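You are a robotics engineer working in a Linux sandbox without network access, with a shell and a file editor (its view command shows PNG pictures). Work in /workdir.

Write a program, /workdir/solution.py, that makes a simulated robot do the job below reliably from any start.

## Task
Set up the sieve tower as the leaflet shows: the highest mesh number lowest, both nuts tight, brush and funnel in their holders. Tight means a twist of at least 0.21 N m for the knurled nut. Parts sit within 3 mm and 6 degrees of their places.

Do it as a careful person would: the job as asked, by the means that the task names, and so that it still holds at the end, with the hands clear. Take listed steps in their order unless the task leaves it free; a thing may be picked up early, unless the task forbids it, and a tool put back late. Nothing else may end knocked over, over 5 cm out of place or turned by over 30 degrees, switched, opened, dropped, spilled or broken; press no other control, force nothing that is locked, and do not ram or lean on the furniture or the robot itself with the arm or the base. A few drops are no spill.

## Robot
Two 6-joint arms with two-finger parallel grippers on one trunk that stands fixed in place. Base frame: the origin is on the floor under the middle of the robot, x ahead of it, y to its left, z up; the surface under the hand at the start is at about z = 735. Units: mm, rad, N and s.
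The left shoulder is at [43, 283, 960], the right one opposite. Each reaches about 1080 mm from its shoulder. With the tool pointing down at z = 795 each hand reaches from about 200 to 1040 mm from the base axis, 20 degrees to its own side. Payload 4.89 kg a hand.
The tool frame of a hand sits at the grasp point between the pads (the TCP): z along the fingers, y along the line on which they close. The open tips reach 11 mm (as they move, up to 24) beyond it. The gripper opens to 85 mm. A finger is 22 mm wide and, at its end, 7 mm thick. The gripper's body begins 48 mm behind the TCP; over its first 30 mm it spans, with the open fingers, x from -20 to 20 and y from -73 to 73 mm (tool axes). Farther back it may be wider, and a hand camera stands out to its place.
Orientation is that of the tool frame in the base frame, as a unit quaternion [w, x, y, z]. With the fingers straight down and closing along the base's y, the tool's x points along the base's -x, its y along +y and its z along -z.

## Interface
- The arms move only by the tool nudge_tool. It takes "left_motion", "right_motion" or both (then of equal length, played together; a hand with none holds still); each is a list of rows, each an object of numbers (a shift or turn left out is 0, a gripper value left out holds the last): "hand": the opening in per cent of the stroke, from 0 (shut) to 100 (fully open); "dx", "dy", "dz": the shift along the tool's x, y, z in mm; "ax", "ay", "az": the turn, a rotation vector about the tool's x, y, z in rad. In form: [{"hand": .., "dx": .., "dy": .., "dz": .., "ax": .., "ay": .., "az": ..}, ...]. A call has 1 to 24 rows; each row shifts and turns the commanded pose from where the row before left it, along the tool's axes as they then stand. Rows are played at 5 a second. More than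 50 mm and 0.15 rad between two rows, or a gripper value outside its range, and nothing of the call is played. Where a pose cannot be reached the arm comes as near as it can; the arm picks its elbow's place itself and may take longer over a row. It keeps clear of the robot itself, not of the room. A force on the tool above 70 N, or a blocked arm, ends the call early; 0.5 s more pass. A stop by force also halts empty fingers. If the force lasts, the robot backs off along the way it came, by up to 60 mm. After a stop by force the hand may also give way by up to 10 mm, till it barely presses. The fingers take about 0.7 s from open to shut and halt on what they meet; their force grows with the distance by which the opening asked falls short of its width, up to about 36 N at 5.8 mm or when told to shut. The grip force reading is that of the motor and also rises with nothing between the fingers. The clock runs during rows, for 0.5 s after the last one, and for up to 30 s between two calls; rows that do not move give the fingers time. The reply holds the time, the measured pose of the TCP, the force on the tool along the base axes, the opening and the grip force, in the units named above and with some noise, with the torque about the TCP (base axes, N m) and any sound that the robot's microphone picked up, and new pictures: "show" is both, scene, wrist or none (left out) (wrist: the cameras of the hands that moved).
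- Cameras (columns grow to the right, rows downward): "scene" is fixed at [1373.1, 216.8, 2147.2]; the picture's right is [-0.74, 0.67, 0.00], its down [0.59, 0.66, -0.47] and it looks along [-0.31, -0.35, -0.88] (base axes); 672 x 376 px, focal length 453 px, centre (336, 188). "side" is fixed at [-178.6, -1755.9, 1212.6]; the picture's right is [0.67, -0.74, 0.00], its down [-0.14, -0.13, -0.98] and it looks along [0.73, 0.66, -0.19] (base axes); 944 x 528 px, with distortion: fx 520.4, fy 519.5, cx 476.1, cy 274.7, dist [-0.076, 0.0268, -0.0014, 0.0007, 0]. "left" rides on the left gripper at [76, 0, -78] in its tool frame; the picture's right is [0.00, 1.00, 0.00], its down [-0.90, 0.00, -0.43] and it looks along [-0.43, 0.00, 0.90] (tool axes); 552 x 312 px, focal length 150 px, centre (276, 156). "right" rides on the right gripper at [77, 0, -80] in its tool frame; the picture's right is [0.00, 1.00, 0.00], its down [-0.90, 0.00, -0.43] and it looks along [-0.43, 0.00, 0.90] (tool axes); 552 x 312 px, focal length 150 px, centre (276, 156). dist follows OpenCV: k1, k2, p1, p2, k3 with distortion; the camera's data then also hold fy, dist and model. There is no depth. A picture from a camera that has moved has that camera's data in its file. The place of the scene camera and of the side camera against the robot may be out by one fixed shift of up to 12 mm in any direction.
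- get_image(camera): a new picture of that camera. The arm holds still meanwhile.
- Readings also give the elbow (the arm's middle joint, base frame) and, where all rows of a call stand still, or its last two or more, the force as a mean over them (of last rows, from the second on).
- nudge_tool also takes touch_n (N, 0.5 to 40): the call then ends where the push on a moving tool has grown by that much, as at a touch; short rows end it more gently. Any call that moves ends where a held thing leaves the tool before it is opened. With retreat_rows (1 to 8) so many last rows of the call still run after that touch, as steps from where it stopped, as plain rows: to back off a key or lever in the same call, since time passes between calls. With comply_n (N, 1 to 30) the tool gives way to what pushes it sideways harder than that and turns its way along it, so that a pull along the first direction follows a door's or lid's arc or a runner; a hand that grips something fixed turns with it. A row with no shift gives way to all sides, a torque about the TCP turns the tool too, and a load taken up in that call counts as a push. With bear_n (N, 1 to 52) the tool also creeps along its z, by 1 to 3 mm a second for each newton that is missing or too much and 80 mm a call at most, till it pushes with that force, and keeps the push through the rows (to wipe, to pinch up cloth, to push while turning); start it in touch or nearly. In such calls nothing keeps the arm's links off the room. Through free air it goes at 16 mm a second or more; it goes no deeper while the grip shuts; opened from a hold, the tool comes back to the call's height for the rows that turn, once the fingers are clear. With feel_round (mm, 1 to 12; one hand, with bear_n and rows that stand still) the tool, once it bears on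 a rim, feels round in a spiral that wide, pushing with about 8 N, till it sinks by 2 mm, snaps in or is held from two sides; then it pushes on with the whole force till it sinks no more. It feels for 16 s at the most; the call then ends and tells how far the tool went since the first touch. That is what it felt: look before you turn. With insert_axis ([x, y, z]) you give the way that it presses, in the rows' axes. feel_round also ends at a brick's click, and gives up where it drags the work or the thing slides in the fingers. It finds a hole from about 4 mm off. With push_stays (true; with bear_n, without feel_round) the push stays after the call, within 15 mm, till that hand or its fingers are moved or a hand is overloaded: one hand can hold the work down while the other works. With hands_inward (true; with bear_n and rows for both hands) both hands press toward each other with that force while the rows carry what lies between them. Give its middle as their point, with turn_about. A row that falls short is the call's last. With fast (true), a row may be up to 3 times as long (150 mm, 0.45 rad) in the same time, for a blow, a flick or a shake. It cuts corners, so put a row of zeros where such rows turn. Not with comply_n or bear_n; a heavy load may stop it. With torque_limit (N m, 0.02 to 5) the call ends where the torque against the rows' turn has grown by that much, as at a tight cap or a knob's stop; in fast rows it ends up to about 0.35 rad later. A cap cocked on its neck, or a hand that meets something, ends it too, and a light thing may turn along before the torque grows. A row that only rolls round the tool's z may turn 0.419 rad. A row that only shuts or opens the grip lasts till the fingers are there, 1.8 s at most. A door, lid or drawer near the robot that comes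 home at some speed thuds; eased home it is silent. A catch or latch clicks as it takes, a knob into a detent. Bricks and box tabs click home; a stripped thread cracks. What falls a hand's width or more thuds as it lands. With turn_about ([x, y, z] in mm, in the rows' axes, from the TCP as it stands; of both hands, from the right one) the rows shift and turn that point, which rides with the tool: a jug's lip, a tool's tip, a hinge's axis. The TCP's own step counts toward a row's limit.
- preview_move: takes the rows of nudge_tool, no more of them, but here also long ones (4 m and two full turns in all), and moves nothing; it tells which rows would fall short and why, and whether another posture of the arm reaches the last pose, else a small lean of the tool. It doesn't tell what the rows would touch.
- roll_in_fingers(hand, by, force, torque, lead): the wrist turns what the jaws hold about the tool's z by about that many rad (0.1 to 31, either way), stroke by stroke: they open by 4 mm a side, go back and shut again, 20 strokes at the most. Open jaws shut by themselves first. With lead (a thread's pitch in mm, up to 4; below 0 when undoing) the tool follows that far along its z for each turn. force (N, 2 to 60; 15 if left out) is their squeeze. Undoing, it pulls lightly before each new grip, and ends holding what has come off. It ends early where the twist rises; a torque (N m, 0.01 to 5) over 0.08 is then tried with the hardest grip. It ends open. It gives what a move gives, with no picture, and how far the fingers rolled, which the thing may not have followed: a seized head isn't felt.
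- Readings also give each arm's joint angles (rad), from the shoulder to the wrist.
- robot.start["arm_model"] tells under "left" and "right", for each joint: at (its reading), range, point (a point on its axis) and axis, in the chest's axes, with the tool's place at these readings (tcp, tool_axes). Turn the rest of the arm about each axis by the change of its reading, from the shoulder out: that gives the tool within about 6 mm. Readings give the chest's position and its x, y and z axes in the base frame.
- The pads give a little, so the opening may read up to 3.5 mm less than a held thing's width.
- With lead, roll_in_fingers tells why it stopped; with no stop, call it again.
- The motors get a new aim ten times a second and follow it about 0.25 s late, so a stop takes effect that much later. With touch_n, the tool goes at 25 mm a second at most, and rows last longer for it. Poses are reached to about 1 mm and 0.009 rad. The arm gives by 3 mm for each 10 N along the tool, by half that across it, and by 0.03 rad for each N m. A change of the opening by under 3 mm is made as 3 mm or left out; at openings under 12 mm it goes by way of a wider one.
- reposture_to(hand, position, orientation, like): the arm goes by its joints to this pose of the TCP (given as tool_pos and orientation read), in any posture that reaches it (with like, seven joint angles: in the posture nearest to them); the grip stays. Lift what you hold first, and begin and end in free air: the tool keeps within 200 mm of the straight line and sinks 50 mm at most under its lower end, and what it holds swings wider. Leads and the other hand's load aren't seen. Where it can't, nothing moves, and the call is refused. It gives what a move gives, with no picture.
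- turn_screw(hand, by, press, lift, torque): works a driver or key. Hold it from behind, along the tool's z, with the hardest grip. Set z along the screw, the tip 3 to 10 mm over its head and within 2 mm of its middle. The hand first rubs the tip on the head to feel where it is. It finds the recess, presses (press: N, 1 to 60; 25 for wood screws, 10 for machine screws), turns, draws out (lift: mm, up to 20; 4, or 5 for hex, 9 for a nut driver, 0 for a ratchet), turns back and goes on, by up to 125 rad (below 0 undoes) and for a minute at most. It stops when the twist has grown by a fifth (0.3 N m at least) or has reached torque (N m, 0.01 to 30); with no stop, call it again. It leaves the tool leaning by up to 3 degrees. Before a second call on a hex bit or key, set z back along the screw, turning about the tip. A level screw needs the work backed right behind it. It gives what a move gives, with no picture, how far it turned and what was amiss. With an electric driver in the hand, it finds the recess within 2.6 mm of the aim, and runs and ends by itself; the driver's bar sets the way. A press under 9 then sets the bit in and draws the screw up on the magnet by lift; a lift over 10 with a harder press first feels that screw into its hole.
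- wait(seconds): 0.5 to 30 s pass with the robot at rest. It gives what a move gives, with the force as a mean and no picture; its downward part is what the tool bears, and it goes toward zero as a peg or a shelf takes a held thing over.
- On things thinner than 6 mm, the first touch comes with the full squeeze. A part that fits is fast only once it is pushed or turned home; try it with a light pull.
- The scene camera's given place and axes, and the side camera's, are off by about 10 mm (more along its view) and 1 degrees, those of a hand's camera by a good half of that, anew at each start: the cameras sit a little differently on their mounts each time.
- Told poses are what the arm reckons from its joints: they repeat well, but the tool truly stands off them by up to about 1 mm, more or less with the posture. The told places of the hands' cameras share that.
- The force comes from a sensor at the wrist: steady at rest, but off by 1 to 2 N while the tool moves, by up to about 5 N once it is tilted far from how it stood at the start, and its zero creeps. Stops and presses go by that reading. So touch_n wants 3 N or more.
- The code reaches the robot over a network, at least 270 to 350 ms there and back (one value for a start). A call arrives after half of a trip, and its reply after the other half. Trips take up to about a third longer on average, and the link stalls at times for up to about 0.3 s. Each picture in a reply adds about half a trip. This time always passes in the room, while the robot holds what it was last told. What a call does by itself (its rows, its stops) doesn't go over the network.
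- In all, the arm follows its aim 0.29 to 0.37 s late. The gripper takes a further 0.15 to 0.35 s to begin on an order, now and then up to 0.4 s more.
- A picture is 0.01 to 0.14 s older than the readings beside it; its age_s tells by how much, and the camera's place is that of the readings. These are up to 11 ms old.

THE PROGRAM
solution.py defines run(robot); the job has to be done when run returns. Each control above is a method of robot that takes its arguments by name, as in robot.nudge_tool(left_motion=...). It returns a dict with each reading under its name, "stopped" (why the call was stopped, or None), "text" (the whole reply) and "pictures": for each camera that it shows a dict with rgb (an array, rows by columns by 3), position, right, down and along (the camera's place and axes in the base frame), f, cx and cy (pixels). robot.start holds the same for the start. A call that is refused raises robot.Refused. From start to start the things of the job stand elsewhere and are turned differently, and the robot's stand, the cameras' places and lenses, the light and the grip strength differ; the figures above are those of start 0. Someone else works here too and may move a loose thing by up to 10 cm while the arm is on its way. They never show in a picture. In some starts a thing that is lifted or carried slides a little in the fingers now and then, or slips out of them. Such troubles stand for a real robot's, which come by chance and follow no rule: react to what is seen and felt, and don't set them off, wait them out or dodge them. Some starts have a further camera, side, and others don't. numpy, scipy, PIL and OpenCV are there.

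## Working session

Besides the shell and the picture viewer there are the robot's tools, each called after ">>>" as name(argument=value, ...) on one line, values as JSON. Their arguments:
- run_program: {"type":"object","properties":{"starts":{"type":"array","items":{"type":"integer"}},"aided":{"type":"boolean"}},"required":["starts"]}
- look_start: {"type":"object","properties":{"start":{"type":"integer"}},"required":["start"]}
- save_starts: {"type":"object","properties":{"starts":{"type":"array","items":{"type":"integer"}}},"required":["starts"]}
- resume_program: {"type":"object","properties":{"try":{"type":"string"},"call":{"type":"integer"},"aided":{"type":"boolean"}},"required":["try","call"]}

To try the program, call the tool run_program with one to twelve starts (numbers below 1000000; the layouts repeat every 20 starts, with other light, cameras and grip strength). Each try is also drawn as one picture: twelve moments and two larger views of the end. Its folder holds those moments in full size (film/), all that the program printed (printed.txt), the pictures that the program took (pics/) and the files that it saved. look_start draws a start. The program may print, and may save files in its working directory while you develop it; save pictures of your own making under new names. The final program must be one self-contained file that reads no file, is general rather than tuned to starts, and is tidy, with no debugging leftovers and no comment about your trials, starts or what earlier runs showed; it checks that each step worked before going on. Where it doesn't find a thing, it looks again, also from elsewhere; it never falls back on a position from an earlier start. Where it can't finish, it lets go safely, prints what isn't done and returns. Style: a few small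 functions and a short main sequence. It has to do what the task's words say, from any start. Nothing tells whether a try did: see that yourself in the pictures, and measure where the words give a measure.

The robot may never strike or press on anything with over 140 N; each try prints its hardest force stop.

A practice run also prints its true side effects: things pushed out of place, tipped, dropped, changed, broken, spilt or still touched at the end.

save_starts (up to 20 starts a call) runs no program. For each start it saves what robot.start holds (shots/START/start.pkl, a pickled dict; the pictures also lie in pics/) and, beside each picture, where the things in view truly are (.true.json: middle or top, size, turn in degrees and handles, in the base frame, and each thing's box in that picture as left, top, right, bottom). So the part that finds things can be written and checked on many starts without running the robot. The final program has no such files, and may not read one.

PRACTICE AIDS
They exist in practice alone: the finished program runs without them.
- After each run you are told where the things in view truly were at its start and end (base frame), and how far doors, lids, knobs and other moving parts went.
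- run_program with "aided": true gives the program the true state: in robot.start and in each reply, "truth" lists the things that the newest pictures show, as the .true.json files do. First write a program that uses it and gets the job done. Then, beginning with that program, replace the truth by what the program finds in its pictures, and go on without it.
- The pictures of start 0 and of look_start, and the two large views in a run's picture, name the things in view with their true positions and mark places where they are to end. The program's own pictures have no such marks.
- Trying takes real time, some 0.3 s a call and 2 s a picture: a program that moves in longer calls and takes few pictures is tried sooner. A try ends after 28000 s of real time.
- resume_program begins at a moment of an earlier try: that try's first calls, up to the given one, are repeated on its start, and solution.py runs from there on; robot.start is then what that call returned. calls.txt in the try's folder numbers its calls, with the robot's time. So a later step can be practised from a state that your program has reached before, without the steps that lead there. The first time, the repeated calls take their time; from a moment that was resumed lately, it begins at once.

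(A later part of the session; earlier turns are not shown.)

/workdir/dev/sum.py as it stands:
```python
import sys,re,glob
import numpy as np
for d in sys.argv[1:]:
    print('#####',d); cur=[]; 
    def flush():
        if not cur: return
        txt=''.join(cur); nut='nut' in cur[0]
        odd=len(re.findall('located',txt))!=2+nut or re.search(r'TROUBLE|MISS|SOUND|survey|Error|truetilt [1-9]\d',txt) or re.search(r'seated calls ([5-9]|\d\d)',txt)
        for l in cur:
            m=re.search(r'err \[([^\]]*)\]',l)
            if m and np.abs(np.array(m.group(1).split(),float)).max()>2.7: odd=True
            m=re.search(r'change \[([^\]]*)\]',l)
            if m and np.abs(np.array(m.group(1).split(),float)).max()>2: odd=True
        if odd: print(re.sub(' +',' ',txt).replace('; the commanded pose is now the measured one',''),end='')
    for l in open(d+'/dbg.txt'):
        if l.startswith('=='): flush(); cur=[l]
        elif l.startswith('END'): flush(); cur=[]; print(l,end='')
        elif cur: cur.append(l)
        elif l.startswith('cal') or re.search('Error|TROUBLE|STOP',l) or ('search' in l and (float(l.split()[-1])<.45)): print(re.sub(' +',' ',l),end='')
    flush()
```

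```bash
cd /workdir; python3 dev/sum.py runs/016_* | cut -c1-170
```

```text
##### runs/016_start0
cal left [725.5 48.1 0.1] yaw -0.0008 [ 4.1 1.8 -16.9 0.4 0.2 -1.3] [ 96.9 97.7 106.7]
cal right [726. 47. -0.1] yaw -0.0025 [ 6.6 4.9 4.1 1.4 -1.1 -0.2] [101.4 102.2 111.1]
== catch pan call 103 clock 181 real 173
 located [27, 28] left [-134.4 174.1 759.5] tilt 0 like 0.79 ex 0.59 err [0.2 0.3 0.6] truetilt 0 
 plan left to [ 0. 0. 763.5] angles [ 0. -0. -0.3]
 picked 29 w 58.0 shift [-1.1 0.2 0. ] err [-0.9 0.4 0.6] truetilt 0
 hold 30 w 58.0 change [-0.3 -0. 1.3 0. 0. -0. ] err [-1.5 -0.8 1.9] truetilt 0 angles [ 0. 0.3 45.1]
 seated calls 1 [-0.5 -0.1 1.9] F [-0.2, -0.2, 1.5]
 located [31, 32] left [ -0.6 -0. 779. ] tilt 1 like 0.65 ex 0.51 err [-1.1 -0.9 3.1] truetilt 0 GOAL
== sieve 150 call 250 clock 527 real 492
 located [45, 46] left [-195.5 260.9 757. ] tilt 0 like 0.78 ex 0.49 err [-0.8 0.2 0.1] truetilt 0 
 plan left to [ 0. 0. 813.5] angles [-0. -0. -0.9]
 picked 47 w 58.8 shift [-0. 0.1 0. ] err [-0.9 0.3 0.1] truetilt 0
 hold 48 w 58.8 change [-0.7 -0. 1.2 -0. -0.9 -0. ] err [-1.3 0.8 1.5] truetilt 0 angles [ 0.6 0.1 -45.2]
 seated calls 7 [ 1.7 -0. 2. ] F [-0.9, -0.2, 1.2]
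 located [49, 50] left [ 2.1 -0.3 823.8] tilt 2 like 0.79 ex 0.54 err [-0.4 -0.2 -0.1] truetilt 0 GOAL
== sieve 100 call 311 clock 650 real 622
 located [51, 52] left [ -5.6 375.4 757. ] tilt 0 like 0.79 ex 0.47 err [0.3 0.5 0.1] truetilt 0 
 plan left to [-140. -45. 747.] angles [ 5.7 -10. 29.6]
 picked 53 w 58.8 shift [-0.6 -0.7 -0. ] err [-0.3 -0.2 0.1] truetilt 0
 STOP 338 stopped in row 8 (left hand): the held thing left the tool
 TROUBLE 338 <run_path>.Trouble: stopped in row 8 (left hand): the held thing left the tool [-63.6 197.9 818.1] w 1.6
 MISS [54, 55] [-53. 180.2 773.6] tilt 85 like 0.01 err [-16.3 -95.7 16.7] truetilt 0
 survey 347
 search sieve 100 [-36.6 276.6 757. ] tilt 0 0.82
 located [64, 65] left [-37.1 276.4 757. ] tilt 0 like 0.83 ex 0.55 err [-0.4 0.4 0.1] truetilt 0 
 plan left to [ 0. 0. 828.5] angles [-0. -0. -1.2]
 picked 66 w 58.4 shift [-0.2 0. 0. ] err [-0.6 0.5 0.1] truetilt 0
 hold 67 w 58.4 change [-0.9 0. 2.1 0. -0.9 0. ] err [-1.1 1.6 2.3] truetilt 1 angles [ -0.7 0.4 -45.2]
 seated calls 32 [ 1.1 -1.5 2.3] F [0.3, -0.2, 1.7]
 located [68, 69] left [ 0.9 -0.8 840.7] tilt 3 like 0.82 ex 0.50 err [-0.6 2.2 1.8] truetilt 0 GOAL
== sieve 80 call 449 clock 932 real 1010
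 located [70, 71] left [-197.9 359.6 757. ] tilt 0 like 0.88 ex 0.57 err [-0.1 -0.1 0.1] truetilt 0 
 plan left to [ 0. 0. 843.5] angles [-0. -0. -1.2]
 picked 72 w 58.0 shift [-0.6 0.7 0. ] err [-0.7 0.6 0.1] truetilt 0
 hold 73 w 58.0 change [ 0.1 0. 0.7 -0. 0.1 0. ] err [-0.5 -0.7 1.1] truetilt 0 angles [ 0.1 0. 44.7]
 seated calls 7 [ 2. -0.1 1.2] F [0.0, 0.5, 1.7]
 located [74, 75] left [ 1.7 0.9 854.3] tilt 3 like 0.89 ex 0.65 err [-0.8 -0. 0.4] truetilt 0 GOAL
== clamp bar call 642 clock 1328 real 1469
 located [94, 95] right [ -61.8 -249.8 752. ] tilt 0 like 0.48 ex 0.32 err [ 3.6 -0.7 -0.1] truetilt 0 
 plan right to [ 0. 0. 913.] angles [ 0. 0. -82.5]
 picked 96 w 24.1 shift [-0.2 1.7 0. ] err [ 3.4 1. -0.1] truetilt 0
 hold 97 w 24.1 change [ 0.1 -0. 0.2 0. -0.1 0. ] err [-0.1 0.7 -0. ] truetilt 0 angles [ -0.4 0.2 -90.3]
 STOP 689 stopped in row 2 (right hand): it sank and bears again, or is held from two sides
 seated calls 4 [0.6 1.3 0.6] F [-0.1, -0.7, 1.9]
 located [98, 99] right [ 0.8 -0.5 917.6] tilt 0 like 0.69 ex 0.71 err [-0.1 -1.5 -0.5] truetilt 0 GOAL
== right nut call 809 clock 1666 real 1978
 located [112, 113] right [-125.4 -362.8 753.5] tilt 0 like 0.90 ex 0.78 err [-0.2 -0.5 0.4] truetilt 0 
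 plan right to [ 0. -70. 935.] angles [0. 0. 0.4]
 picked 114 w 26.0 shift [ 0.1 -0.3 -0. ] err [-0.2 -0.8 0.4] truetilt 0
 STOP 835 stopped in row 2 (right hand): the held thing left the tool
 SOUND 835 ['heard: thud']
 TROUBLE 835 <run_path>.Trouble: stopped in row 2 (right hand): the held thing left the tool [ -54.1 -195.2 935.2] w 0.0
 located [115, 116] right [ -54.7 -195.1 753.5] tilt 0 like 0.78 ex 0.69 err [ 0.8 -1. 0.4] truetilt 0 
 plan right to [ 0. -70. 935.] angles [ 0. -0. 0.1]
 picked 117 w 26.0 shift [-0.6 -0.2 -0. ] err [ 0.2 -1.2 0.4] truetilt 0
 hold 118 w 26.0 change [ 0.4 -0. -0.5 0. 0.1 -0. ] err [ 0.7 -1.4 -0.9] truetilt 0 angles [0.6 0. 0. ]
 seated calls 1 [0.5 0.1 7.2] F [-0.1, 0.5, 1.3]
 located [119, 120] right [ -0.2 -69.9 948.1] tilt 2 like 0.76 ex 0.73 err [-0.4 -0.9 -0.9] truetilt 0 
 roll [726.7, -21.9, 965.3] ['clock: 1895.0', 'fingers rolled: 17.977', 'strokes: 7']
 roll [725.8, -23.0, 962.2] ['clock: 1961.4', 'fingers rolled: 15.708', 'strokes: 6']
 roll [726.1, -22.4, 961.7] ['clock: 1999.3', 'fingers rolled: 4.171', 'strokes: 4', 'stopped: the twist at the wrist rose to the torque asked for']
 located [121, 122] right [ 0.3 -69.9 940.5] tilt 2 like 0.74 ex 0.72 err [ 0.1 -0.9 -1.6] truetilt 0 GOAL
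END calls 1069 clock 2536 real 4145 pics 143 undone []
##### runs/016_start11
cal left [824.9 48.3 0.3] yaw 0.0003 [-2.1 -1.9 -6.6 -1.5 -0.1 -1.3] [106.8 108. 118.5]
cal right [826.3 47.4 0.1] yaw 0.0012 [-2.8 0.9 1.6 -0.8 -0.3 0.6] [104.8 106.9 115.3]
== catch pan call 99 clock 179 real 184
 located [27, 28] left [-173.8 70.4 759.5] tilt 0 like 0.79 ex 0.68 err [-0.9 0.6 0.8] truetilt 0 
 plan left to [ 0. 0. 763.5] angles [-0. -0. -0.3]
 picked 29 w 58.9 shift [-0.1 -0.2 0. ] err [-1. 0.4 0.8] truetilt 0
 hold 30 w 58.9 change [-0.3 0. 0.4 -0. -0.3 -0. ] err [-1.1 -0.1 1.2] truetilt 0 angles [ 0.2 -0.2 44.9]
 seated calls 1 [ 0.3 -0.2 0.9] F [0.0, -0.8, 1.6]
 located [31, 32] left [ -0.2 -0.4 778.6] tilt 1 like 0.65 ex 0.59 err [-1.2 -1.1 3. ] truetilt 0 GOAL
== sieve 325 call 146 clock 293 real 286
 located [33, 34] left [-146.1 386.6 757. ] tilt 0 like 0.79 ex 0.53 err [-1.3 0.9 0.3] truetilt 0 
 plan left to [-140. 45. 747.] angles [ 8.1 -8.2 44.6]
 picked 35 w 58.9 shift [1.1 0.2 0. ] err [-0.2 1.1 0.3] truetilt 0
 located [36, 37] left [-140.3 44.7 757. ] tilt 0 like 0.85 ex 0.62 err [-0.4 -0.1 0.3] truetilt 0 
 plan left to [ 0. 0. 783.5] angles [ 0. -0. -0.6]
 picked 38 w 58.9 shift [-0.4 0.2 -0. ] err [-0.7 0.2 0.3] truetilt 0
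 hold 39 w 58.9 change [-0.1 0. 0.4 -0. -0.4 -0. ] err [-1.2 -0.6 0.6] truetilt 0 angles [ 0.4 0.2 44.9]
 seated calls 1 [-0.1 -0.1 1.1] F [0.0, -0.4, 2.5]
 located [40, 41] left [ 0.2 1.2 793.8] tilt 1 like 0.79 ex 0.59 err [-0.9 0.5 0.2] truetilt 0 GOAL
== sieve 80 call 367 clock 749 real 737
 located [60, 61] left [ 43.8 387. 757. ] tilt 0 like 0.88 ex 0.69 err [-1.4 0.3 0.3] truetilt 0 
 plan left to [-140. 45. 747.] angles [ 7.9 -8.3 43.8]
 picked 62 w 58.9 shift [ 0.1 -0.5 -0. ] err [-1.3 -0.2 0.3] truetilt 0
 located [63, 64] left [-140.4 46.5 757. ] tilt 0 like 0.88 ex 0.68 err [-1.4 0.8 0.3] truetilt 0 
 plan left to [ 0. 0. 843.5] angles [ 0. -0. -1.1]
 picked 65 w 58.9 shift [-0.5 0.1 0. ] err [-1.9 0.9 0.3] truetilt 0
 hold 66 w 58.9 change [ 0.1 0. -0.3 0. 0. 0. ] err [-0.7 -0.1 0.8] truetilt 0 angles [ 0.2 -0.2 45.1]
 seated calls 1 [ 0.5 0.3 -0.5] F [-0.2, -0.5, 1.7]
 located [67, 68] left [ 0.7 1. 853.7] tilt 1 like 0.90 ex 0.75 err [-1.4 0.3 0. ] truetilt 0 GOAL
== clamp bar call 606 clock 1245 real 1316
 located [87, 88] right [-109.9 -396.6 752. ] tilt 0 like 0.87 ex 0.67 err [-0.1 -0.3 0.1] truetilt 0 
 plan right to [-140. 0. 747.] angles [-0. 0. 76.8]
 picked 89 w 23.9 shift [ 0.9 -0.3 0. ] err [ 0.8 -0.6 0.1] truetilt 0
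 located [90, 91] right [-140.2 -0.8 752. ] tilt 0 like 0.84 ex 0.57 err [ 0. -0.5 0.1] truetilt 0 
 plan left to [ 0. 0. 913.] angles [ -0. -0. -89.8]
 picked 92 w 23.9 shift [-0.3 0.8 -0. ] err [-1.5 1.3 0.3] truetilt 0
 hold 93 w 23.9 change [ 0.4 -0. -3.3 0. -0.4 0. ] err [-1. -0.1 0.6] truetilt 0 angles [-0.5 0. 89.3]
 seated calls 1 [ 0.3 -0.8 -0.4] F [-0.2, -0.3, 1.1]
 located [94, 95] left [ -0.4 0.2 918.6] tilt 1 like 0.63 ex 0.67 err [-1.4 0.5 0.9] truetilt 0 GOAL
== left buffer call 721 clock 1514 real 1612
 located [102, 103] right [ 64.1 -315.2 753. ] tilt 0 like 0.75 ex 0.58 err [ 0.7 -0.8 0.1] truetilt 0 
 plan right to [-140. 0. 747.] angles [-0. -0. 30.3]
 picked 104 w 18.7 shift [-0. -0.3 -0. ] err [ 0.7 -1. 0.1] truetilt 0
 located [105, 106] right [-139.7 -0.8 753. ] tilt 0 like 0.70 ex 0.56 err [ 0.5 -0.5 0.1] truetilt 0 
 plan left to [ 0. 70. 923.] angles [ 0. -0. 0.3]
 picked 107 w 18.7 shift [-0.3 0.1 -0. ] err [-1.1 0.6 0.3] truetilt 0
 hold 108 w 18.7 change [-0.2 -0. -0.3 0. -0. 0. ] err [ 0.2 1.1 -0.2] truetilt 0 angles [ 0.1 0.1 -90. ]
 seated calls 1 [0.4 0.6 0.2] F [-0.3, -0.3, 0.8]
 located [109, 110] left [ -0. 69.6 929.1] tilt 1 like 0.65 ex 0.63 err [-0.1 -0.1 0.4] truetilt 0 GOAL
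== right nut call 805 clock 1692 real 1857
 located [111, 112] right [ 90.7 -264.2 753.5] tilt 0 like 0.85 ex 0.73 err [ 0.3 -0.7 0.6] truetilt 0 
 plan right to [ 0. -70. 935.] angles [ -0. 0. -14.6]
 picked 113 w 28.1 shift [ 0.1 -0.3 -0. ] err [ 0.4 -0.9 0.6] truetilt 0
 hold 114 w 28.1 change [ 0.7 -0. 0. 0. 0. 0. ] err [ 0.7 0.3 -0.5] truetilt 0 angles [ 0.3 -0.2 0.3]
 seated calls 1 [0.5 0.7 7.6] F [0.7, -0.6, 1.6]
 located [115, 116] right [ 0.4 -70.4 948.5] tilt 1 like 0.70 ex 0.67 err [ 0.8 -0.9 -0.4] truetilt 0 
 TROUBLE 850 <run_path>.Trouble: the right nut is out of reach [ -8.6 -90.6 1012.9] w 43.9
 located [117, 118] right [ 0.9 -70.1 947.8] tilt 1 like 0.70 ex 0.67 err [ 1.2 -0.7 -1. ] truetilt 0 
 TROUBLE 856 <run_path>.Trouble: the right nut is out of reach [ -7.7 -90.7 1020. ] w 59.9
 located [119, 120] right [ 0.6 -70.3 948.3] tilt 2 like 0.71 ex 0.67 err [ 1. -0.9 -0.6] truetilt 0 
 TROUBLE 861 <run_path>.Trouble: the right nut is out of reach [ -7.3 -91.2 1019.4] w 76.0
 located [121, 122] right [ 0.8 -70.5 948.3] tilt 1 like 0.72 ex 0.66 err [ 1.2 -1.1 -0.5] truetilt 0 
 TROUBLE 866 <run_path>.Trouble: the right nut is out of reach [ -6.9 -90.8 1019.1] w 84.8
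 located [123, 124] right [ 0.7 -70.3 948.2] tilt 1 like 0.73 ex 0.69 err [ 1. -0.9 -0.7] truetilt 0 
 TROUBLE 871 <run_path>.Trouble: the right nut is out of reach [ -7.5 -90.7 1019.4] w 84.8
 located [125, 126] right [ 0.8 -70.2 948.3] tilt 1 like 0.71 ex 0.68 err [ 1.1 -0.8 -0.6] truetilt 0 
 TROUBLE 876 <run_path>.Trouble: the right nut is out of reach [ -7.3 -90.8 1019.9] w 84.8
 located [127, 128] right [ 0.8 -70.4 947.9] tilt 1 like 0.69 ex 0.66 err [ 1.1 -0.9 -0.9] truetilt 0 
 TROUBLE 881 <run_path>.Trouble: the right nut is out of reach [ -7.4 -91. 1019.7] w 84.8
 located [129, 130] right [ 0.5 -70.4 948.5] tilt 2 like 0.71 ex 0.67 err [ 0.8 -1. -0.4] truetilt 0 
 TROUBLE 886 <run_path>.Trouble: the right nut is out of reach [ -7. -90.5 1019.3] w 84.8
 located [131, 132] right [ 0.7 -70.2 948.3] tilt 1 like 0.71 ex 0.68 err [ 1. -0.8 -0.6] truetilt 0 
 TROUBLE 891 <run_path>.Trouble: the right nut is out of reach [ -8.2 -90.5 1019.1] w 84.8
 located [133, 134] right [ 0.6 -70.4 948.3] tilt 0 like 0.69 ex 0.65 err [ 1. -1. -0.6] truetilt 0 
 TROUBLE 896 <run_path>.Trouble: the right nut is out of reach [ -7.5 -90.7 1019. ] w 84.8
 located [135, 136] right [ 0.6 -70.3 948.2] tilt 1 like 0.72 ex 0.68 err [ 1. -0.9 -0.7] truetilt 0 
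 TROUBLE 901 <run_path>.Trouble: the right nut is out of reach [ -7.5 -91. 1019. ] w 84.8
END calls 903 clock 1894 real 2070 pics 137 undone ['right nut', 'left nut', 'funnel', 'brush']
##### runs/016_start13
cal left [527.7 96.8 0.8] yaw 0.0002 [ 7.6 -0.5 -7.5 0.2 0.5 0.2] [102.4 108.7 121.8]
cal right [526.1 98.1 0.4] yaw -0.0003 [ 0.2 3.1 6. -1. 0.5 -0.9] [100.2 106.8 120. ]
== sieve 80 call 376 clock 714 real 691
 located [57, 58] left [-149.8 408.1 754.7] tilt 25 like 0.82 ex 0.68 err [ 0.8 -0.1 0.5] truetilt 26 
 plan left to [-140. 0. 747.] angles [ -2.3 -0. -89.1]
 picked 59 w 58.0 shift [-0. 0.5 -0.2] err [0.8 0.4 0.2] truetilt 26
 located [60, 61] left [-138.2 -0.4 757. ] tilt 0 like 0.88 ex 0.78 err [ 1.5 -0.6 0.8] truetilt 0 
 plan right to [ 0. 0. 843.5] angles [ 0. -0. -0.9]
 picked 62 w 57.2 shift [ 0.1 -0.5 0. ] err [-0. 0.3 0.4] truetilt 0
 hold 63 w 56.9 change [ 1.4 -0. 0.2 0. 0. 0. ] err [ 0.8 1. -6. ] truetilt 0 angles [-0. 0.1 44.4]
 seated calls 1 [-0. -0.1 -0.7] F [-0.5, -0.1, 1.4]
 located [64, 65] right [ 1.4 -0.3 854.2] tilt 1 like 0.88 ex 0.75 err [0.4 0.8 0.6] truetilt 0 GOAL
== clamp bar call 607 clock 1175 real 1220
 located [84, 85] right [ 54.8 -292.9 752. ] tilt 0 like 0.87 ex 0.64 err [-0.2 0.2 0.4] truetilt 0 
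 plan right to [-140. 0. 747.] angles [-34.4 0.4 89.3]
 picked 86 w 23.9 shift [ 0.2 -0.2 0. ] err [0. 0. 0.4] truetilt 0
 located [87, 88] right [-139.4 0.9 752. ] tilt 0 like 0.82 ex 0.67 err [-0.4 0.1 0.4] truetilt 0 
 plan left to [ 0. 0. 913.] angles [ 0. -0. 89.7]
 picked 89 w 23.9 shift [-0.3 0.1 -0. ] err [ 1. -1.2 0.8] truetilt 0
 hold 90 w 23.9 change [-0.2 -0. 1. 0. -0.4 0. ] err [ 0.3 -1.3 5.9] truetilt 0 angles [-0.2 0.2 90.2]
 STOP 685 stopped in row 2 (left hand): it sank and bears again, or is held from two sides
 STOP 687 stopped in row 2 (left hand): it sank and bears again, or is held from two sides
 seated calls 6 [-2.6 -0.4 3.7] F [-0.2, -0.9, 0.0]
 located [91, 92] left [ -1.2 0.2 917.9] tilt 0 like 0.67 ex 0.70 err [ 1.4 -1. 0.6] truetilt 0 GOAL
== right buffer call 695 clock 1372 real 1534
 located [93, 94] right [ -40.8 -322.1 753. ] tilt 0 like 0.80 ex 0.75 err [0.2 0. 0.4] truetilt 0 
 plan right to [-140. 0. 747.] angles [ 0.1 -11.5 0.3]
 picked 95 w 18.4 shift [-0.1 -0.1 -0. ] err [ 0.1 -0.1 0.4] truetilt 0
 located [96, 97] right [-140.2 0.8 753. ] tilt 0 like 0.76 ex 0.69 err [-0.1 0. 0.4] truetilt 0 
 plan left to [ 0. -70. 923.] angles [-0. 0. 0.3]
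 picked 98 w 18.4 shift [-0.6 0.2 -0. ] err [ 1. -1.1 0.8] truetilt 0
 hold 99 w 18.4 change [ 0.2 -0. -0.5 0. -0. 0. ] err [ 0.4 -0.4 0.1] truetilt 0 angles [ 0.2 -0.1 90.1]
 STOP 767 stopped in row 2 (left hand): it sank and bears again, or is held from two sides
 seated calls 4 [-0.7 0.3 -2.7] F [-0.8, 0.2, 4.5]
 located [100, 101] right [ 0. -70.1 930.3] tilt 5 like 0.63 ex 0.56 err [0.1 0. 1.7] truetilt 0 GOAL
== left buffer call 781 clock 1552 real 1807
 located [102, 103] right [-211.8 -244.9 745. ] tilt 89 like 0.54 ex 0.52 err [1.2 0.3 0.3] truetilt 90 
 plan right to [-143.9 0. 754.1] angles [-0.6 31.9 1.1]
 picked 104 w 18.7 shift [ 0.1 -0.2 -3.5] err [ 1.3 0.1 -3.2] truetilt 90
 located [105, 106] right [-150.3 -0.8 753. ] tilt 0 like 0.76 ex 0.70 err [-0.2 0.4 0.4] truetilt 180 
 plan right to [ 0. 70. 923.] angles [ 0. -0. 0.3]
 picked 107 w 18.4 shift [ 0.3 0.1 -0. ] err [0.1 0.5 0.4] truetilt 180
 hold 108 w 18.4 change [ 1.5 0. 0.5 0. -0. 0. ] err [-0.6 -2.1 -1.8] truetilt 180 angles [ -0.1 -0.1 -90.4]
 STOP 853 stopped in row 2 (right hand): it sank and bears again, or is held from two sides
 seated calls 4 [ 0.1 -1.9 -1.7] F [-0.2, 0.5, 1.1]
 located [109, 110] left [ -0. 70. 929.3] tilt 1 like 0.63 ex 0.68 err [ 0.6 -1.1 1.1] truetilt 180 GOAL
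< truncated lines 193-591 >
...ked 35 w 57.1 shift [-0.1 0.1 -0. ] err [-0.4 -0.1 0.2] truetilt 0
 hold 36 w 56.9 change [ 1.3 -0. 1.1 0. -0.2 0. ] err [ 0.6 0.9 -4.9] truetilt 1 angles [ 0.3 -0.7 44.9]
 seated calls 1 [0.5 0.1 1.2] F [0.4, 0.5, -0.6]
 located [37, 38] left [ -0.1 -0.4 794.2] tilt 1 like 0.83 ex 0.65 err [0.1 0.2 0.4] truetilt 0 GOAL
== sieve 40 call 461 clock 912 real 891
 located [69, 70] left [-49.7 160.2 757. ] tilt 0 like 0.87 ex 0.69 err [ 0.2 -0.3 0.2] truetilt 0 
 plan left to [ 0. 0. 873.5] angles [-0. -0. -0.9]
 picked 71 w 57.1 shift [-0.5 0.1 -0. ] err [-0.3 -0.2 0.2] truetilt 0
 hold 72 w 56.9 change [ 1.3 -0. 1.4 -0. -0.1 -0. ] err [ 0.7 1.3 -4.7] truetilt 0 angles [ 0.1 -0.3 45.7]
 seated calls 1 [ 0.4 -0.2 0.5] F [1.3, 0.0, 0.6]
 located [73, 74] left [ 0.2 -1. 882.7] tilt 1 like 0.86 ex 0.72 err [ 0.4 -0.4 -1.1] truetilt 0 GOAL
== lid call 509 clock 1007 real 998
 located [75, 76] left [-209.5 -47. 755.9] tilt 24 like 0.77 ex 0.72 err [ 0.8 -0.7 0.1] truetilt 25 
 plan right to [-140. 0. 747.] angles [ 0.3 -23.5 0.6]
 picked 77 w 25.9 shift [ 0. -0.1 0. ] err [0.8 0.5 0.3] truetilt 25
 located [78, 79] right [-141.5 0.9 758.5] tilt 0 like 0.75 ex 0.69 err [-0.3 0.5 0.9] truetilt 0 
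 plan left to [ 0. 0. 888.5] angles [ 0. -0. -0.4]
 picked 80 w 25.9 shift [0.2 0.1 0. ] err [-0.1 -0.6 0.7] truetilt 0
 hold 81 w 25.9 change [ 0. -0. -0.7 -0. 0.1 0. ] err [ 0.2 0.2 -0.7] truetilt 0 angles [ 0. 0. -44.6]
 seated calls 1 [ 0.4 0.3 -0.5] F [1.5, -0.5, 1.1]
 located [82, 83] left [ 0. -0.9 900.1] tilt 1 like 0.74 ex 0.68 err [ 0.2 -0.3 0.3] truetilt 0 GOAL
== clamp bar call 577 clock 1161 real 1182
 located [84, 85] right [-220. -234.6 740. ] tilt 0 like 0.87 ex 0.75 err [0.3 1. 0.4] truetilt 0 
 plan right to [ 0. 0. 913.] angles [-0. 0. 88.2]
 TROUBLE 602 <run_path>.Trouble: the clamp bar is not rightly between the fingers [-219.4 -235.4 773. ] w 0.0
 located [87, 88] right [-220. -234.5 740. ] tilt 0 like 0.91 ex 0.81 err [0.2 1.1 0.4] truetilt 0 
 plan right to [ 0. 0. 913.] angles [-0. 0. 88.2]
 TROUBLE 623 <run_path>.Trouble: the clamp bar is not rightly between the fingers [-220.4 -234.3 772.8] w 0.0
 located [90, 91] right [-219.9 -234.5 740. ] tilt 0 like 0.91 ex 0.80 err [0.4 1. 0.4] truetilt 0 
 plan right to [ 0. 0. 913.] angles [-0. 0. 88.3]
 TROUBLE 644 <run_path>.Trouble: the clamp bar is not rightly between the fingers [-220.5 -234.4 772.9] w 0.0
 located [93, 94] right [-220.1 -234.4 740. ] tilt 0 like 0.91 ex 0.79 err [0.2 1.2 0.4] truetilt 0 
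 plan right to [ 0. 0. 913.] angles [-0. 0. 88.2]
 TROUBLE 665 <run_path>.Trouble: the clamp bar is not rightly between the fingers [-219.5 -235.7 772.9] w 0.0
 located [96, 97] right [-220.1 -235. 740. ] tilt 0 like 0.84 ex 0.75 err [0.2 0.6 0.4] truetilt 0 
 plan right to [ 0. 0. 913.] angles [ 0. 0. 88.3]
 TROUBLE 685 <run_path>.Trouble: the clamp bar is not rightly between the fingers [-219.8 -234.4 773.6] w 0.0
 located [99, 100] right [-220. -234.8 740. ] tilt 0 like 0.85 ex 0.75 err [0.3 0.8 0.4] truetilt 0 
 plan right to [ 0. 0. 913.] angles [ 0. 0. 88.3]
 TROUBLE 705 <run_path>.Trouble: the clamp bar is not rightly between the fingers [-220.6 -234.8 772.3] w 0.0
 located [102, 103] right [-219.7 -234.4 740. ] tilt 0 like 0.91 ex 0.80 err [0.5 1.2 0.4] truetilt 0 
 plan right to [ 0. 0. 913.] angles [ 0. 0. 88.3]
 TROUBLE 726 <run_path>.Trouble: the clamp bar is not rightly between the fingers [-220.5 -235.5 772.8] w 0.0
 located [105, 106] right [-220.3 -234.8 740. ] tilt 0 like 0.83 ex 0.74 err [-0. 0.8 0.4] truetilt 0 
 plan right to [ 0. 0. 913.] angles [ 0. 0. 88.3]
 TROUBLE 746 <run_path>.Trouble: the clamp bar is not rightly between the fingers [-219.6 -235.3 771.9] w 0.0
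 located [108, 109] right [-219.8 -234.6 740. ] tilt 0 like 0.90 ex 0.78 err [0.5 1. 0.4] truetilt 0 
 plan right to [ 0. 0. 913.] angles [-0. 0. 88.4]
 TROUBLE 767 <run_path>.Trouble: the clamp bar is not rightly between the fingers [-219.9 -236.5 772.6] w 0.0
 located [111, 112] right [-220.2 -235.1 740. ] tilt 0 like 0.84 ex 0.75 err [0.1 0.4 0.4] truetilt 0 
 plan right to [ 0. 0. 913.] angles [ 0. 0. 88.3]
 TROUBLE 787 <run_path>.Trouble: the clamp bar is not rightly between the fingers [-220.7 -236.1 772.4] w 0.0
 located [114, 115] right [-220.2 -234.8 740. ] tilt 0 like 0.84 ex 0.74 err [0.1 0.7 0.4] truetilt 0 
 plan right to [ 0. 0. 913.] angles [ 0. 0. 88.3]
 TROUBLE 807 <run_path>.Trouble: the clamp bar is not rightly between the fingers [-219.9 -235.1 773.1] w 0.0
 located [117, 118] right [-219.8 -234.5 740. ] tilt 0 like 0.91 ex 0.81 err [0.5 1.1 0.4] truetilt 0 
 plan right to [ 0. 0. 913.] angles [ 0. 0. 88.3]
 TROUBLE 828 <run_path>.Trouble: the clamp bar is not rightly between the fingers [-220.6 -235.7 772.7] w 0.0
END calls 832 clock 1736 real 1607 pics 120 undone ['clamp bar', 'right buffer', 'left buffer', 'right nut', 'left nut', 'funnel', 'brush']
##### runs/016_start7
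cal left [476.2 97.1 0.3] yaw -0.0017 [ 2.5 1.5 6.7 -0.3 1.4 -0.5] [129. 150.5 176.7]
cal right [475.4 97.3 0.3] yaw -0.0003 [-0.9 -0. -3.9 -1.3 1.3 0.2] [118.5 126.6 136.3]
 search left nut [-214.6 -304.7 741.5] tilt 0 0.34
== sieve 80 call 353 clock 710 real 725
 located [57, 58] left [-175.5 280. 757. ] tilt 0 like 0.85 ex 0.72 err [ 0.1 -0.7 0.3] truetilt 0 
 plan left to [-140. -135. 747.] angles [ 0.2 34.4 -0.4]
 picked 59 w 58.3 shift [ 0. -0.5 0. ] err [ 0.1 -1.2 0.3] truetilt 0
 located [60, 61] right [-140.6 -136.2 757. ] tilt 0 like 0.87 ex 0.72 err [-1.2 -0.8 0.3] truetilt 0 
 plan right to [ 0. 0. 843.5] angles [-0. -0. -1.3]
 picked 62 w 58.3 shift [ 0.1 -0.1 0. ] err [-1.1 -1. 0.3] truetilt 0
 hold 63 w 58.3 change [ 0.4 -0. -0.2 -0. -0.3 -0. ] err [-0.8 -0. -0.4] truetilt 0 angles [-0.4 0.1 45. ]
 seated calls 1 [-0.1 0.3 -0.4] F [0.0, -0.7, 1.4]
 located [64, 65] right [ -0.1 -0.7 854.5] tilt 1 like 0.89 ex 0.76 err [-0.7 -0.4 0.8] truetilt 0 GOAL
== left buffer call 699 clock 1408 real 1669
 located [96, 97] right [ -8.9 -345.9 753. ] tilt 0 like 0.80 ex 0.77 err [-0.6 -0.6 0.3] truetilt 0 
 plan right to [-140. 0. 747.] angles [ 8.1 -8.1 45.1]
 picked 98 w 19.7 shift [ 0.6 0.5 -0. ] err [ 0. -0.1 0.3] truetilt 0
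 located [99, 100] right [-140.9 -0.3 753. ] tilt 0 like 0.74 ex 0.72 err [-1.4 -1. 0.3] truetilt 0 
 plan right to [ 0. 70. 923.] angles [-0. 0. 15.1]
 picked 101 w 20.0 shift [ 0.8 -0.1 -0. ] err [-0.7 -1.1 0.3] truetilt 0
 hold 102 w 20.0 change [ 0.7 -0. -0.3 0. -0. 0. ] err [ 0.3 0. -0.8] truetilt 0 angles [ 0.5 -0.5 -89.6]
 seated calls 1 [ 0.4 -0.2 -0.3] F [1.0, 1.7, 1.0]
 located [103, 104] left [ -0. 69.5 928.8] tilt 2 like 0.68 ex 0.64 err [ 0.3 -1.4 0.1] truetilt 0 GOAL
== left nut call 848 clock 1883 real 2797
 located [113, 114] right [-215.9 -305.2 748.3] tilt 89 like 0.61 ex 0.67 err [-0.6 0.1 0.6] truetilt 90 
 plan right to [-140. 4.2 756. ] angles [-2.8 31.8 5. ]
 picked 115 w 25.9 shift [-0. -0.3 4.1] err [-0.6 -0.2 4.7] truetilt 90
 located [116, 117] right [-140.1 1.4 753.5] tilt 0 like 0.79 ex 0.65 err [-0.6 -0.2 0.8] truetilt 180 
 plan left to [ 0. 70. 935.] angles [ 0. 0. 15.3]
 picked 118 w 27.5 shift [ 0.7 0. -0. ] err [ 0.8 -0.2 0.8] truetilt 180
 hold 119 w 27.5 change [ 1.1 -0. -1.2 0. 0.2 0. ] err [ 1.7 -0.6 -1.5] truetilt 180 angles [0.1 0. 0.3]
 STOP 927 stopped in row 2 (left hand): it sank and bears again, or is held from two sides
 seated calls 4 [ 0.6 0.6 -1.3] F [0.2, -0.1, 0.4]
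 located [120, 121] left [ -0.7 70.2 940.7] tilt 2 like 0.67 ex 0.69 err [ 0.6 -0.7 -1. ] truetilt 180 GOAL
 roll [475.8, 168.6, 960.0] ['clock: 2148.9', 'fingers rolled: 18.675', 'strokes: 7']
 roll [476.3, 168.2, 962.1] ['clock: 2213.7', 'fingers rolled: 15.708', 'strokes: 6']
 roll [475.3, 167.4, 963.3] ['clock: 2277.9', 'fingers rolled: 15.708', 'strokes: 6']
 roll [476.3, 167.5, 964.5] ['clock: 2342.7', 'fingers rolled: 15.708', 'strokes: 6']
 roll [475.8, 167.4, 966.8] ['clock: 2407.0', 'fingers rolled: 15.708', 'strokes: 6']
 roll [475.7, 168.0, 967.7] ['clock: 2471.6', 'fingers rolled: 15.708', 'strokes: 6']
 TROUBLE 948 <run_path>.Trouble: the left nut did not come tight [ -0.6 70.9 967.4] w 39.2
 located [122, 123] left [ 0.7 70.4 942.3] tilt 1 like 0.69 ex 0.66 err [ 0. -0.5 0.6] truetilt 180 GOAL
 roll [476.2, 168.5, 961.1] ['clock: 2574.7', 'fingers rolled: 18.675', 'strokes: 7']
 roll [476.3, 168.2, 961.5] ['clock: 2638.2', 'fingers rolled: 15.708', 'strokes: 6']
 roll [475.5, 167.2, 963.9] ['clock: 2701.8', 'fingers rolled: 15.708', 'strokes: 6']
 roll [475.8, 167.1, 965.5] ['clock: 2765.8', 'fingers rolled: 15.708', 'strokes: 6']
 roll [476.0, 167.5, 964.2] ['clock: 2829.7', 'fingers rolled: 15.708', 'strokes: 6']
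 roll [475.8, 167.6, 965.1] ['clock: 2894.3', 'fingers rolled: 15.708', 'strokes: 6']
 TROUBLE 970 <run_path>.Trouble: the left nut did not come tight [ -0.5 70.5 964.8] w 39.2
 located [124, 125] left [ 0.7 69.7 941. ] tilt 1 like 0.71 ex 0.68 err [-0. -0.2 -0.7] truetilt 180 GOAL
 roll [475.8, 167.6, 961.5] ['clock: 2999.0', 'fingers rolled: 18.675', 'strokes: 7']
 roll [475.4, 168.4, 962.3] ['clock: 3064.1', 'fingers rolled: 15.708', 'strokes: 6']
 roll [475.8, 168.3, 964.6] ['clock: 3128.1', 'fingers rolled: 15.708', 'strokes: 6']
 roll [477.0, 168.5, 965.1] ['clock: 3191.7', 'fingers rolled: 15.708', 'strokes: 6']
 roll [476.4, 168.1, 966.0] ['clock: 3255.1', 'fingers rolled: 15.708', 'strokes: 6']
 roll [476.8, 168.3, 967.5] ['clock: 3319.4', 'fingers rolled: 15.708', 'strokes: 6']
 TROUBLE 992 <run_path>.Trouble: the left nut did not come tight [ 0.5 71.2 967.2] w 39.2
 located [126, 127] left [ 0.5 70.3 941.4] tilt 4 like 0.67 ex 0.65 err [-0.2 -0.6 -0.3] truetilt 180 GOAL
 roll [476.0, 167.9, 962.7] ['clock: 3424.3', 'fingers rolled: 18.675', 'strokes: 7']
 roll [474.9, 167.9, 962.4] ['clock: 3487.9', 'fingers rolled: 15.708', 'strokes: 6']
 roll [477.2, 167.7, 962.6] ['clock: 3552.3', 'fingers rolled: 15.708', 'strokes: 6']
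 roll [476.4, 167.2, 964.4] ['clock: 3616.7', 'fingers rolled: 15.708', 'strokes: 6']
 roll [476.3, 167.3, 965.1] ['clock: 3680.3', 'fingers rolled: 15.708', 'strokes: 6']
 roll [476.0, 167.4, 966.4] ['clock: 3744.9', 'fingers rolled: 15.708', 'strokes: 6']
 TROUBLE 1015 <run_path>.Trouble: the left nut did not come tight [ -0.3 70.3 966.1] w 39.2
 located [128, 129] left [ 0.4 69.8 941.2] tilt 2 like 0.62 ex 0.62 err [ 0.7 -0.2 -0.5] truetilt 180 GOAL
 roll [475.7, 167.7, 961.4] ['clock: 3848.0', 'fingers rolled: 18.675', 'strokes: 7']
 roll [475.6, 168.3, 962.6] ['clock: 3911.8', 'fingers rolled: 15.708', 'strokes: 6']
 roll [476.1, 168.3, 962.9] ['clock: 3977.1', 'fingers rolled: 15.708', 'strokes: 6']
 roll [476.2, 168.5, 963.8] ['clock: 4041.9', 'fingers rolled: 15.708', 'strokes: 6']
 roll [476.6, 168.8, 964.9] ['clock: 4106.7', 'fingers rolled: 15.708', 'strokes: 6']
 roll [476.5, 168.2, 966.2] ['clock: 4171.2', 'fingers rolled: 15.708', 'strokes: 6']
 TROUBLE 1037 <run_path>.Trouble: the left nut did not come tight [ 0.2 71.1 965.9] w 39.2
 located [130, 131] left [ 0.9 70.8 940.1] tilt 4 like 0.62 ex 0.63 err [ 0.2 -0.1 -1.5] truetilt 180 GOAL
 roll [475.0, 168.1, 960.3] ['clock: 4277.6', 'fingers rolled: 18.675', 'strokes: 7']
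 roll [474.6, 167.1, 961.4] ['clock: 4341.5', 'fingers rolled: 15.708', 'strokes: 6']
 roll [475.4, 168.2, 963.0] ['clock: 4405.1', 'fingers rolled: 15.708', 'strokes: 6']
 roll [475.4, 167.7, 964.3] ['clock: 4468.7', 'fingers rolled: 15.708', 'strokes: 6']
 roll [475.6, 167.4, 965.8] ['clock: 4532.9', 'fingers rolled: 15.708', 'strokes: 6']
 roll [475.4, 167.7, 966.0] ['clock: 4596.8', 'fingers rolled: 15.708', 'strokes: 6']
 TROUBLE 1060 <run_path>.Trouble: the left nut did not come tight [ -0.9 70.6 965.7] w 39.2
 located [132, 133] left [ 0.4 69.6 940.6] tilt 1 like 0.65 ex 0.66 err [ 0.7 -0.3 -1. ] truetilt 180 GOAL
 roll [477.1, 168.1, 960.2] ['clock: 4701.7', 'fingers rolled: 18.675', 'strokes: 7']
 roll [476.7, 167.9, 962.3] ['clock: 4765.6', 'fingers rolled: 15.708', 'strokes: 6']
 roll [475.6, 167.3, 963.5] ['clock: 4829.6', 'fingers rolled: 15.708', 'strokes: 6']
 roll [476.5, 167.8, 964.1] ['clock: 4893.2', 'fingers rolled: 15.708', 'strokes: 6']
 roll [476.4, 168.2, 964.9] ['clock: 4956.9', 'fingers rolled: 15.708', 'strokes: 6']
 roll [475.3, 166.3, 965.9] ['clock: 5020.6', 'fingers rolled: 15.708', 'strokes: 6']
 TROUBLE 1082 <run_path>.Trouble: the left nut did not come tight [ -1. 69.2 965.6] w 39.2
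 located [134, 135] left [ 0.5 69.6 940.6] tilt 5 like 0.64 ex 0.61 err [-0.2 -0.3 -1.1] truetilt 180 GOAL
 roll [477.1, 168.4, 962.4] ['clock: 5123.6', 'fingers rolled: 18.675', 'strokes: 7']
 roll [477.0, 167.4, 963.9] ['clock: 5187.5', 'fingers rolled: 15.708', 'strokes: 6']
 roll [477.1, 167.5, 964.7] ['clock: 5251.5', 'fingers rolled: 15.708', 'strokes: 6']
 roll [476.9, 167.1, 966.9] ['clock: 5315.7', 'fingers rolled: 15.708', 'strokes: 6']
 roll [476.3, 166.5, 974.5] ['clock: 5369.1', 'fingers rolled: 9.425', 'strokes: 4', 'stopped: the grip shut on nothing']
 roll [476.3, 166.5, 974.5] ['clock: 5371.6', 'fingers rolled: 0.0', 'strokes: 0', 'stopped: the jaws are shut, and hold nothing']
 TROUBLE 1104 <run_path>.Trouble: the left nut did not come tight [ 0. 69.4 974.2] w 0.0
 located [136, 137] left [ 1.4 71.3 941.3] tilt 3 like 0.70 ex 0.66 err [-0.3 -0.6 -0.4] truetilt 180 GOAL
 roll [476.4, 168.8, 961.9] ['clock: 5468.4', 'fingers rolled: 18.675', 'strokes: 7']
 roll [476.4, 169.3, 962.9] ['clock: 5531.8', 'fingers rolled: 15.708', 'strokes: 6']
 roll [476.9, 169.4, 963.4] ['clock: 5595.4', 'fingers rolled: 15.708', 'strokes: 6']
 roll [476.1, 168.5, 962.4] ['clock: 5658.7', 'fingers rolled: 15.708', 'strokes: 6']
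 roll [477.7, 168.4, 965.0] ['clock: 5723.3', 'fingers rolled: 15.708', 'strokes: 6']
 roll [477.4, 168.4, 965.7] ['clock: 5787.2', 'fingers rolled: 15.708', 'strokes: 6']
 TROUBLE 1125 <run_path>.Trouble: the left nut did not come tight [ 1.1 71.3 965.4] w 39.2
 located [138, 139] left [ 1.7 70.7 941.3] tilt 4 like 0.69 ex 0.67 err [-0. -1.3 -0.4] truetilt 180 GOAL
 roll [476.5, 168.7, 961.7] ['clock: 5890.4', 'fingers rolled: 18.675', 'strokes: 7']
 roll [476.8, 168.9, 961.8] ['clock: 5954.5', 'fingers rolled: 15.708', 'strokes: 6']
 roll [477.4, 168.8, 963.7] ['clock: 6019.4', 'fingers rolled: 15.708', 'strokes: 6']
 roll [476.4, 167.9, 965.1] ['clock: 6084.2', 'fingers rolled: 15.708', 'strokes: 6']
 roll [477.6, 168.3, 965.7] ['clock: 6148.4', 'fingers rolled: 15.708', 'strokes: 6']
 roll [477.3, 168.2, 967.0] ['clock: 6212.8', 'fingers rolled: 15.708', 'strokes: 6']
 TROUBLE 1147 <run_path>.Trouble: the left nut did not come tight [ 1. 71.1 966.7] w 39.2
END calls 1155 clock 6230 real 19480 pics 140 undone ['left nut', 'funnel', 'brush']/workdir/dev/sum.py:8: SyntaxWarning: invalid escape sequence '\d'
  odd=len(re.findall('located',txt))!=2+nut or re.search('TROUBLE|MISS|SOUND|survey|Error|truetilt [1-9]\d',txt) or re.search('seated calls ([5-9]|\d\d)',txt)
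/workdir/dev/sum.py:8: SyntaxWarning: invalid escape sequence '\d'
  odd=len(re.findall('located',txt))!=2+nut or re.search('TROUBLE|MISS|SOUND|survey|Error|truetilt [1-9]\d',txt) or re.search('seated calls ([5-9]|\d\d)',txt)
```

```bash
cd /workdir
sed -i "s/'TROUBLE|MISS/r'TROUBLE|MISS/; s/re.search('seated/re.search(r'seated/" dev/sum.py
for s in 13 14; do echo "#### $s"; python3 dev/sum.py runs/016_start$s | sed 's/<run_path>.Trouble: //; s/truetilt/tt/' > /tmp/s$s.txt; done; awk '/== right nut/{f=1} f' /tmp/s13.txt | head -24 | cut -c1-150; echo; awk '/== right buffer/{f=1} f' /tmp/s14.txt | head -64 | cut -c1-150; grep -h "^ *hold" runs/01[56]*/dbg.txt /dev/null | wc -l
```

```text
#### 13
#### 14
== right nut call 867 clock 1721 real 2154
 located [111, 112] right [-197.4 -370.4 753.5] tilt 0 like 0.85 ex 0.70 err [ 0.5 -0.2 0.9] tt 0 
 plan right to [ 0. -70. 935.] angles [ 0. 0. -44.5]
 picked 113 w 28.1 shift [-0. 0.1 -0. ] err [ 0.5 -0.1 0.9] tt 0
 hold 114 w 28.1 change [ 0.8 -0. -1.1 0. 0.1 -0. ] err [ 0.6 0.1 -0.4] tt 0 angles [-0.1 -0.1 0.1]
 seated calls 2 [0.9 0.1 6.7] F [0.2, 1.3, 0.2]
 located [115, 116] right [ -0. -70.2 948.9] tilt 1 like 0.76 ex 0.75 err [ 0. -0.1 0.3] tt 0 
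 roll [526.3, 28.1, 965.8] ['clock: 1889.4', 'fingers rolled: 17.802', 'strokes: 7']
 roll [525.8, 28.1, 963.4] ['clock: 1952.7', 'fingers rolled: 15.708', 'strokes: 6']
 roll [525.1, 27.9, 962.6] ['clock: 1989.6', 'fingers rolled: 4.677', 'strokes: 4', 'stopped: the twist at the wrist rose to the torque asked for']
 located [117, 118] right [ 0.4 -70. 940.5] tilt 7 like 0.66 ex 0.66 err [ 0.5 0.2 -1.1] tt 0 
 plan right to [ 0. -70. 935.] angles [ -2.7 -6. -24.5]
 picked 119 w 26.5 shift [ 0.5 -0.3 0.1] err [ 0.9 -0.1 -1.1] tt 0
 STOP 944 stopped in row 2 (right hand): the held thing left the tool
 TROUBLE 944 stopped in row 2 (right hand): the held thing left the tool [ -1.2 -69.1 997.5] w 0.0
 MISS [120, 121] [ 3.2 -54.5 777.1] tilt 91 like 0.04 err [ 3.3 16.7 -164.5] tt 0
 survey 955
 search right nut [ 55.1 -4.1 753.5] tilt 0 0.29
 MISS [130, 131] [ 44.4 -17.3 776.4] tilt 38 like 0.02 err [ 46.1 52.5 -164.8] tt 0
 survey 996
 search right nut [ 74.4 -6.9 753.5] tilt 0 0.11
 MISS [140, 141] [ 58.5 10.6 756. ] tilt 76 like 0.05 err [ 58.6 81.7 -185.6] tt 0
 survey 1050
 search right nut [ 125.6 -318.7 751.6] tilt 46 0.32

== right buffer call 611 clock 1160 real 1249
 located [90, 91] right [-114.9 -363.5 753. ] tilt 0 like 0.79 ex 0.74 err [-0.5 -0.2 0.3] tt 0 
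 plan right to [ 0. -70. 923.] angles [ 0. -0. 0.2]
 picked 92 w 18.0 shift [-0.1 -0.1 -0. ] err [-0.6 -0.3 0.3] tt 0
 STOP 640 stopped in row 10 (right hand): the held thing left the tool
 TROUBLE 640 stopped in row 10 (right hand): the held thing left the tool [ -45.3 -185.5 815.4] w 15.1
 located [93, 94] right [ -50.4 -203. 753. ] tilt 0 like 0.76 ex 0.70 err [ 0.2 -0.7 0.3] tt 0 
 plan right to [ 0. -70. 923.] angles [ 0. -0. 0.1]
 picked 95 w 18.4 shift [-0.3 0.3 -0. ] err [-0.1 -0.5 0.3] tt 0
 hold 96 w 18.4 change [-0.4 -0. -0.1 0. -0. -0. ] err [-0.2 -1.4 0.4] tt 0 angles [-0.1 0.1 89.9]
 seated calls 1 [ 0. -0.5 -0. ] F [-0.2, -0.6, -0.4]
 located [97, 98] right [ -0.1 -69.8 928.6] tilt 0 like 0.64 ex 0.67 err [-0.4 -0.5 -0. ] tt 0 GOAL
== left nut call 804 clock 1692 real 2382
 located [113, 114] right [-211.1 -208.6 747.1] tilt 37 like 0.77 ex 0.78 err [-0.5 -0.3 -0.6] tt 35 
 plan right to [-140. 0. 747.] angles [ 0.2 -2.5 4. ]
 picked 115 w 25.9 shift [ 0.3 -0. 0.2] err [-0.2 -0.3 -0.4] tt 35
 STOP 831 stopped in row 7 (right hand): the held thing left the tool
 TROUBLE 831 stopped in row 7 (right hand): the held thing left the tool [-179.2 -104. 826. ] w 0.0
 MISS [116, 117] [-167.7 -123.5 761.5] tilt 98 like 0.20 err [-1.1 8.8 8.9] tt 0
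 survey 840
 search left nut [-167.3 -132.8 753.5] tilt 0 0.84
 located [126, 127] right [-167.4 -132.7 753.5] tilt 0 like 0.83 ex 0.75 err [-0.8 -0.4 0.8] tt 0 
 plan right to [ 0. 70. 935.] angles [-0. 0. 0.3]
 picked 128 w 27.6 shift [ 0. -0.1 -0. ] err [-0.7 -0.5 0.8] tt 0
 hold 129 w 27.6 change [ 0.9 -0. -1.1 0. 0.1 0. ] err [ 0.4 -0.6 -1.4] tt 0 angles [ 0.3 -0.1 0.3]
 seated calls 2 [0.2 0.4 6.7] F [0.0, -1.4, -0.2]
 located [130, 131] left [ -0.5 70. 947.8] tilt 1 like 0.75 ex 0.71 err [ 0.2 -1. -1.3] tt 0 
 roll [526.0, 117.9, 963.9] ['clock: 1981.8', 'fingers rolled: 18.675', 'strokes: 7']
 roll [525.5, 117.9, 961.7] ['clock: 2045.7', 'fingers rolled: 15.708', 'strokes: 6']
 roll [525.1, 118.1, 961.3] ['clock: 2080.6', 'fingers rolled: 3.56', 'strokes: 4', 'stopped: the twist at the wrist rose to the torque asked for']
 located [132, 133] left [ -0.5 70.3 940.1] tilt 6 like 0.66 ex 0.59 err [ 0.2 -0.6 -2. ] tt 0 
 plan left to [ 0. 70. 935.] angles [-5.6 1.3 76.8]
 picked 134 w 27.6 shift [ 0.4 0.7 -0.1] err [ 0.6 0.1 -2.1] tt 0
 STOP 945 stopped in row 2 (left hand): the held thing left the tool
 TROUBLE 945 stopped in row 2 (left hand): the held thing left the tool [ 0.5 73.9 997.1] w 0.0
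 MISS [135, 136] [-11.3 74.4 778. ] tilt 90 like 0.04 err [ -9.6 1.4 -164.1] tt 0
 survey 958
 search left nut [ 84.5 16. 753.5] tilt 0 0.19
 MISS [145, 146] [ 67.5 27.4 760.3] tilt 41 like 0.04 err [ 68.2 -45.4 -181.4] tt 0
 survey 1005
 search left nut [ 79.3 -5.1 753.5] tilt 0 0.19
 MISS [155, 156] [ 69.7 -17.8 762.4] tilt 41 like 0.03 err [ 70.3 49.1 -179.7] tt 0
 survey 1060
 search left nut [ 126.9 -317.7 750.1] tilt 46 0.37
 MISS [165, 166] [ 143. -323.6 749.7] tilt 87 like 0.18 err [ 142.5 -256.5 -192. ] tt 0
 survey 1095
 search left nut [ 57.7 -13.2 761.9] tilt 92 0.23
 MISS [175, 176] [ 46.7 -4.2 777.8] tilt 90 like 0.02 err [ 47.3 62.8 -164.3] tt 0
 survey 1134
 search left nut [ 77.4 20.3 753.5] tilt 0 0.15
 MISS [185, 186] [ 69.5 31. 759. ] tilt 73 like 0.05 err [ 70.2 -41.8 -182.7] tt 0
 TROUBLE 1189 the left nut was not found [ 95. -18.2 814.9] w 43.6
 survey 1190
 search left nut [ 80.8 -3.1 753.5] tilt 0 0.20
 MISS [195, 196] [ 66.4 -17.2 759.8] tilt 41 like 0.05 err [ 67.1 49.8 -182.3] tt 0
 survey 1245
 search left nut [ 125.8 -318.7 751.1] tilt 45 0.35
 MISS [205, 206] [ 139.5 -322.4 750.4] tilt 90 like 0.22 err [ 139. -255.3 -191.2] tt 0
 survey 1285
 search left nut [ 59. -13.3 760.5] tilt 91 0.26
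 MISS [215, 216] [ 49.3 -28.2 778.1] tilt 44 like 0.03 err [ 50. 38.8 -164. ] tt 0
 survey 1327
 search left nut [ 83.6 21.1 753.5] tilt 0 0.12
 MISS [225, 226] [ 67.2 6.8 760.2] tilt 42 like 0.03 err [ 67.9 -66. -181.4] tt 0
111
```

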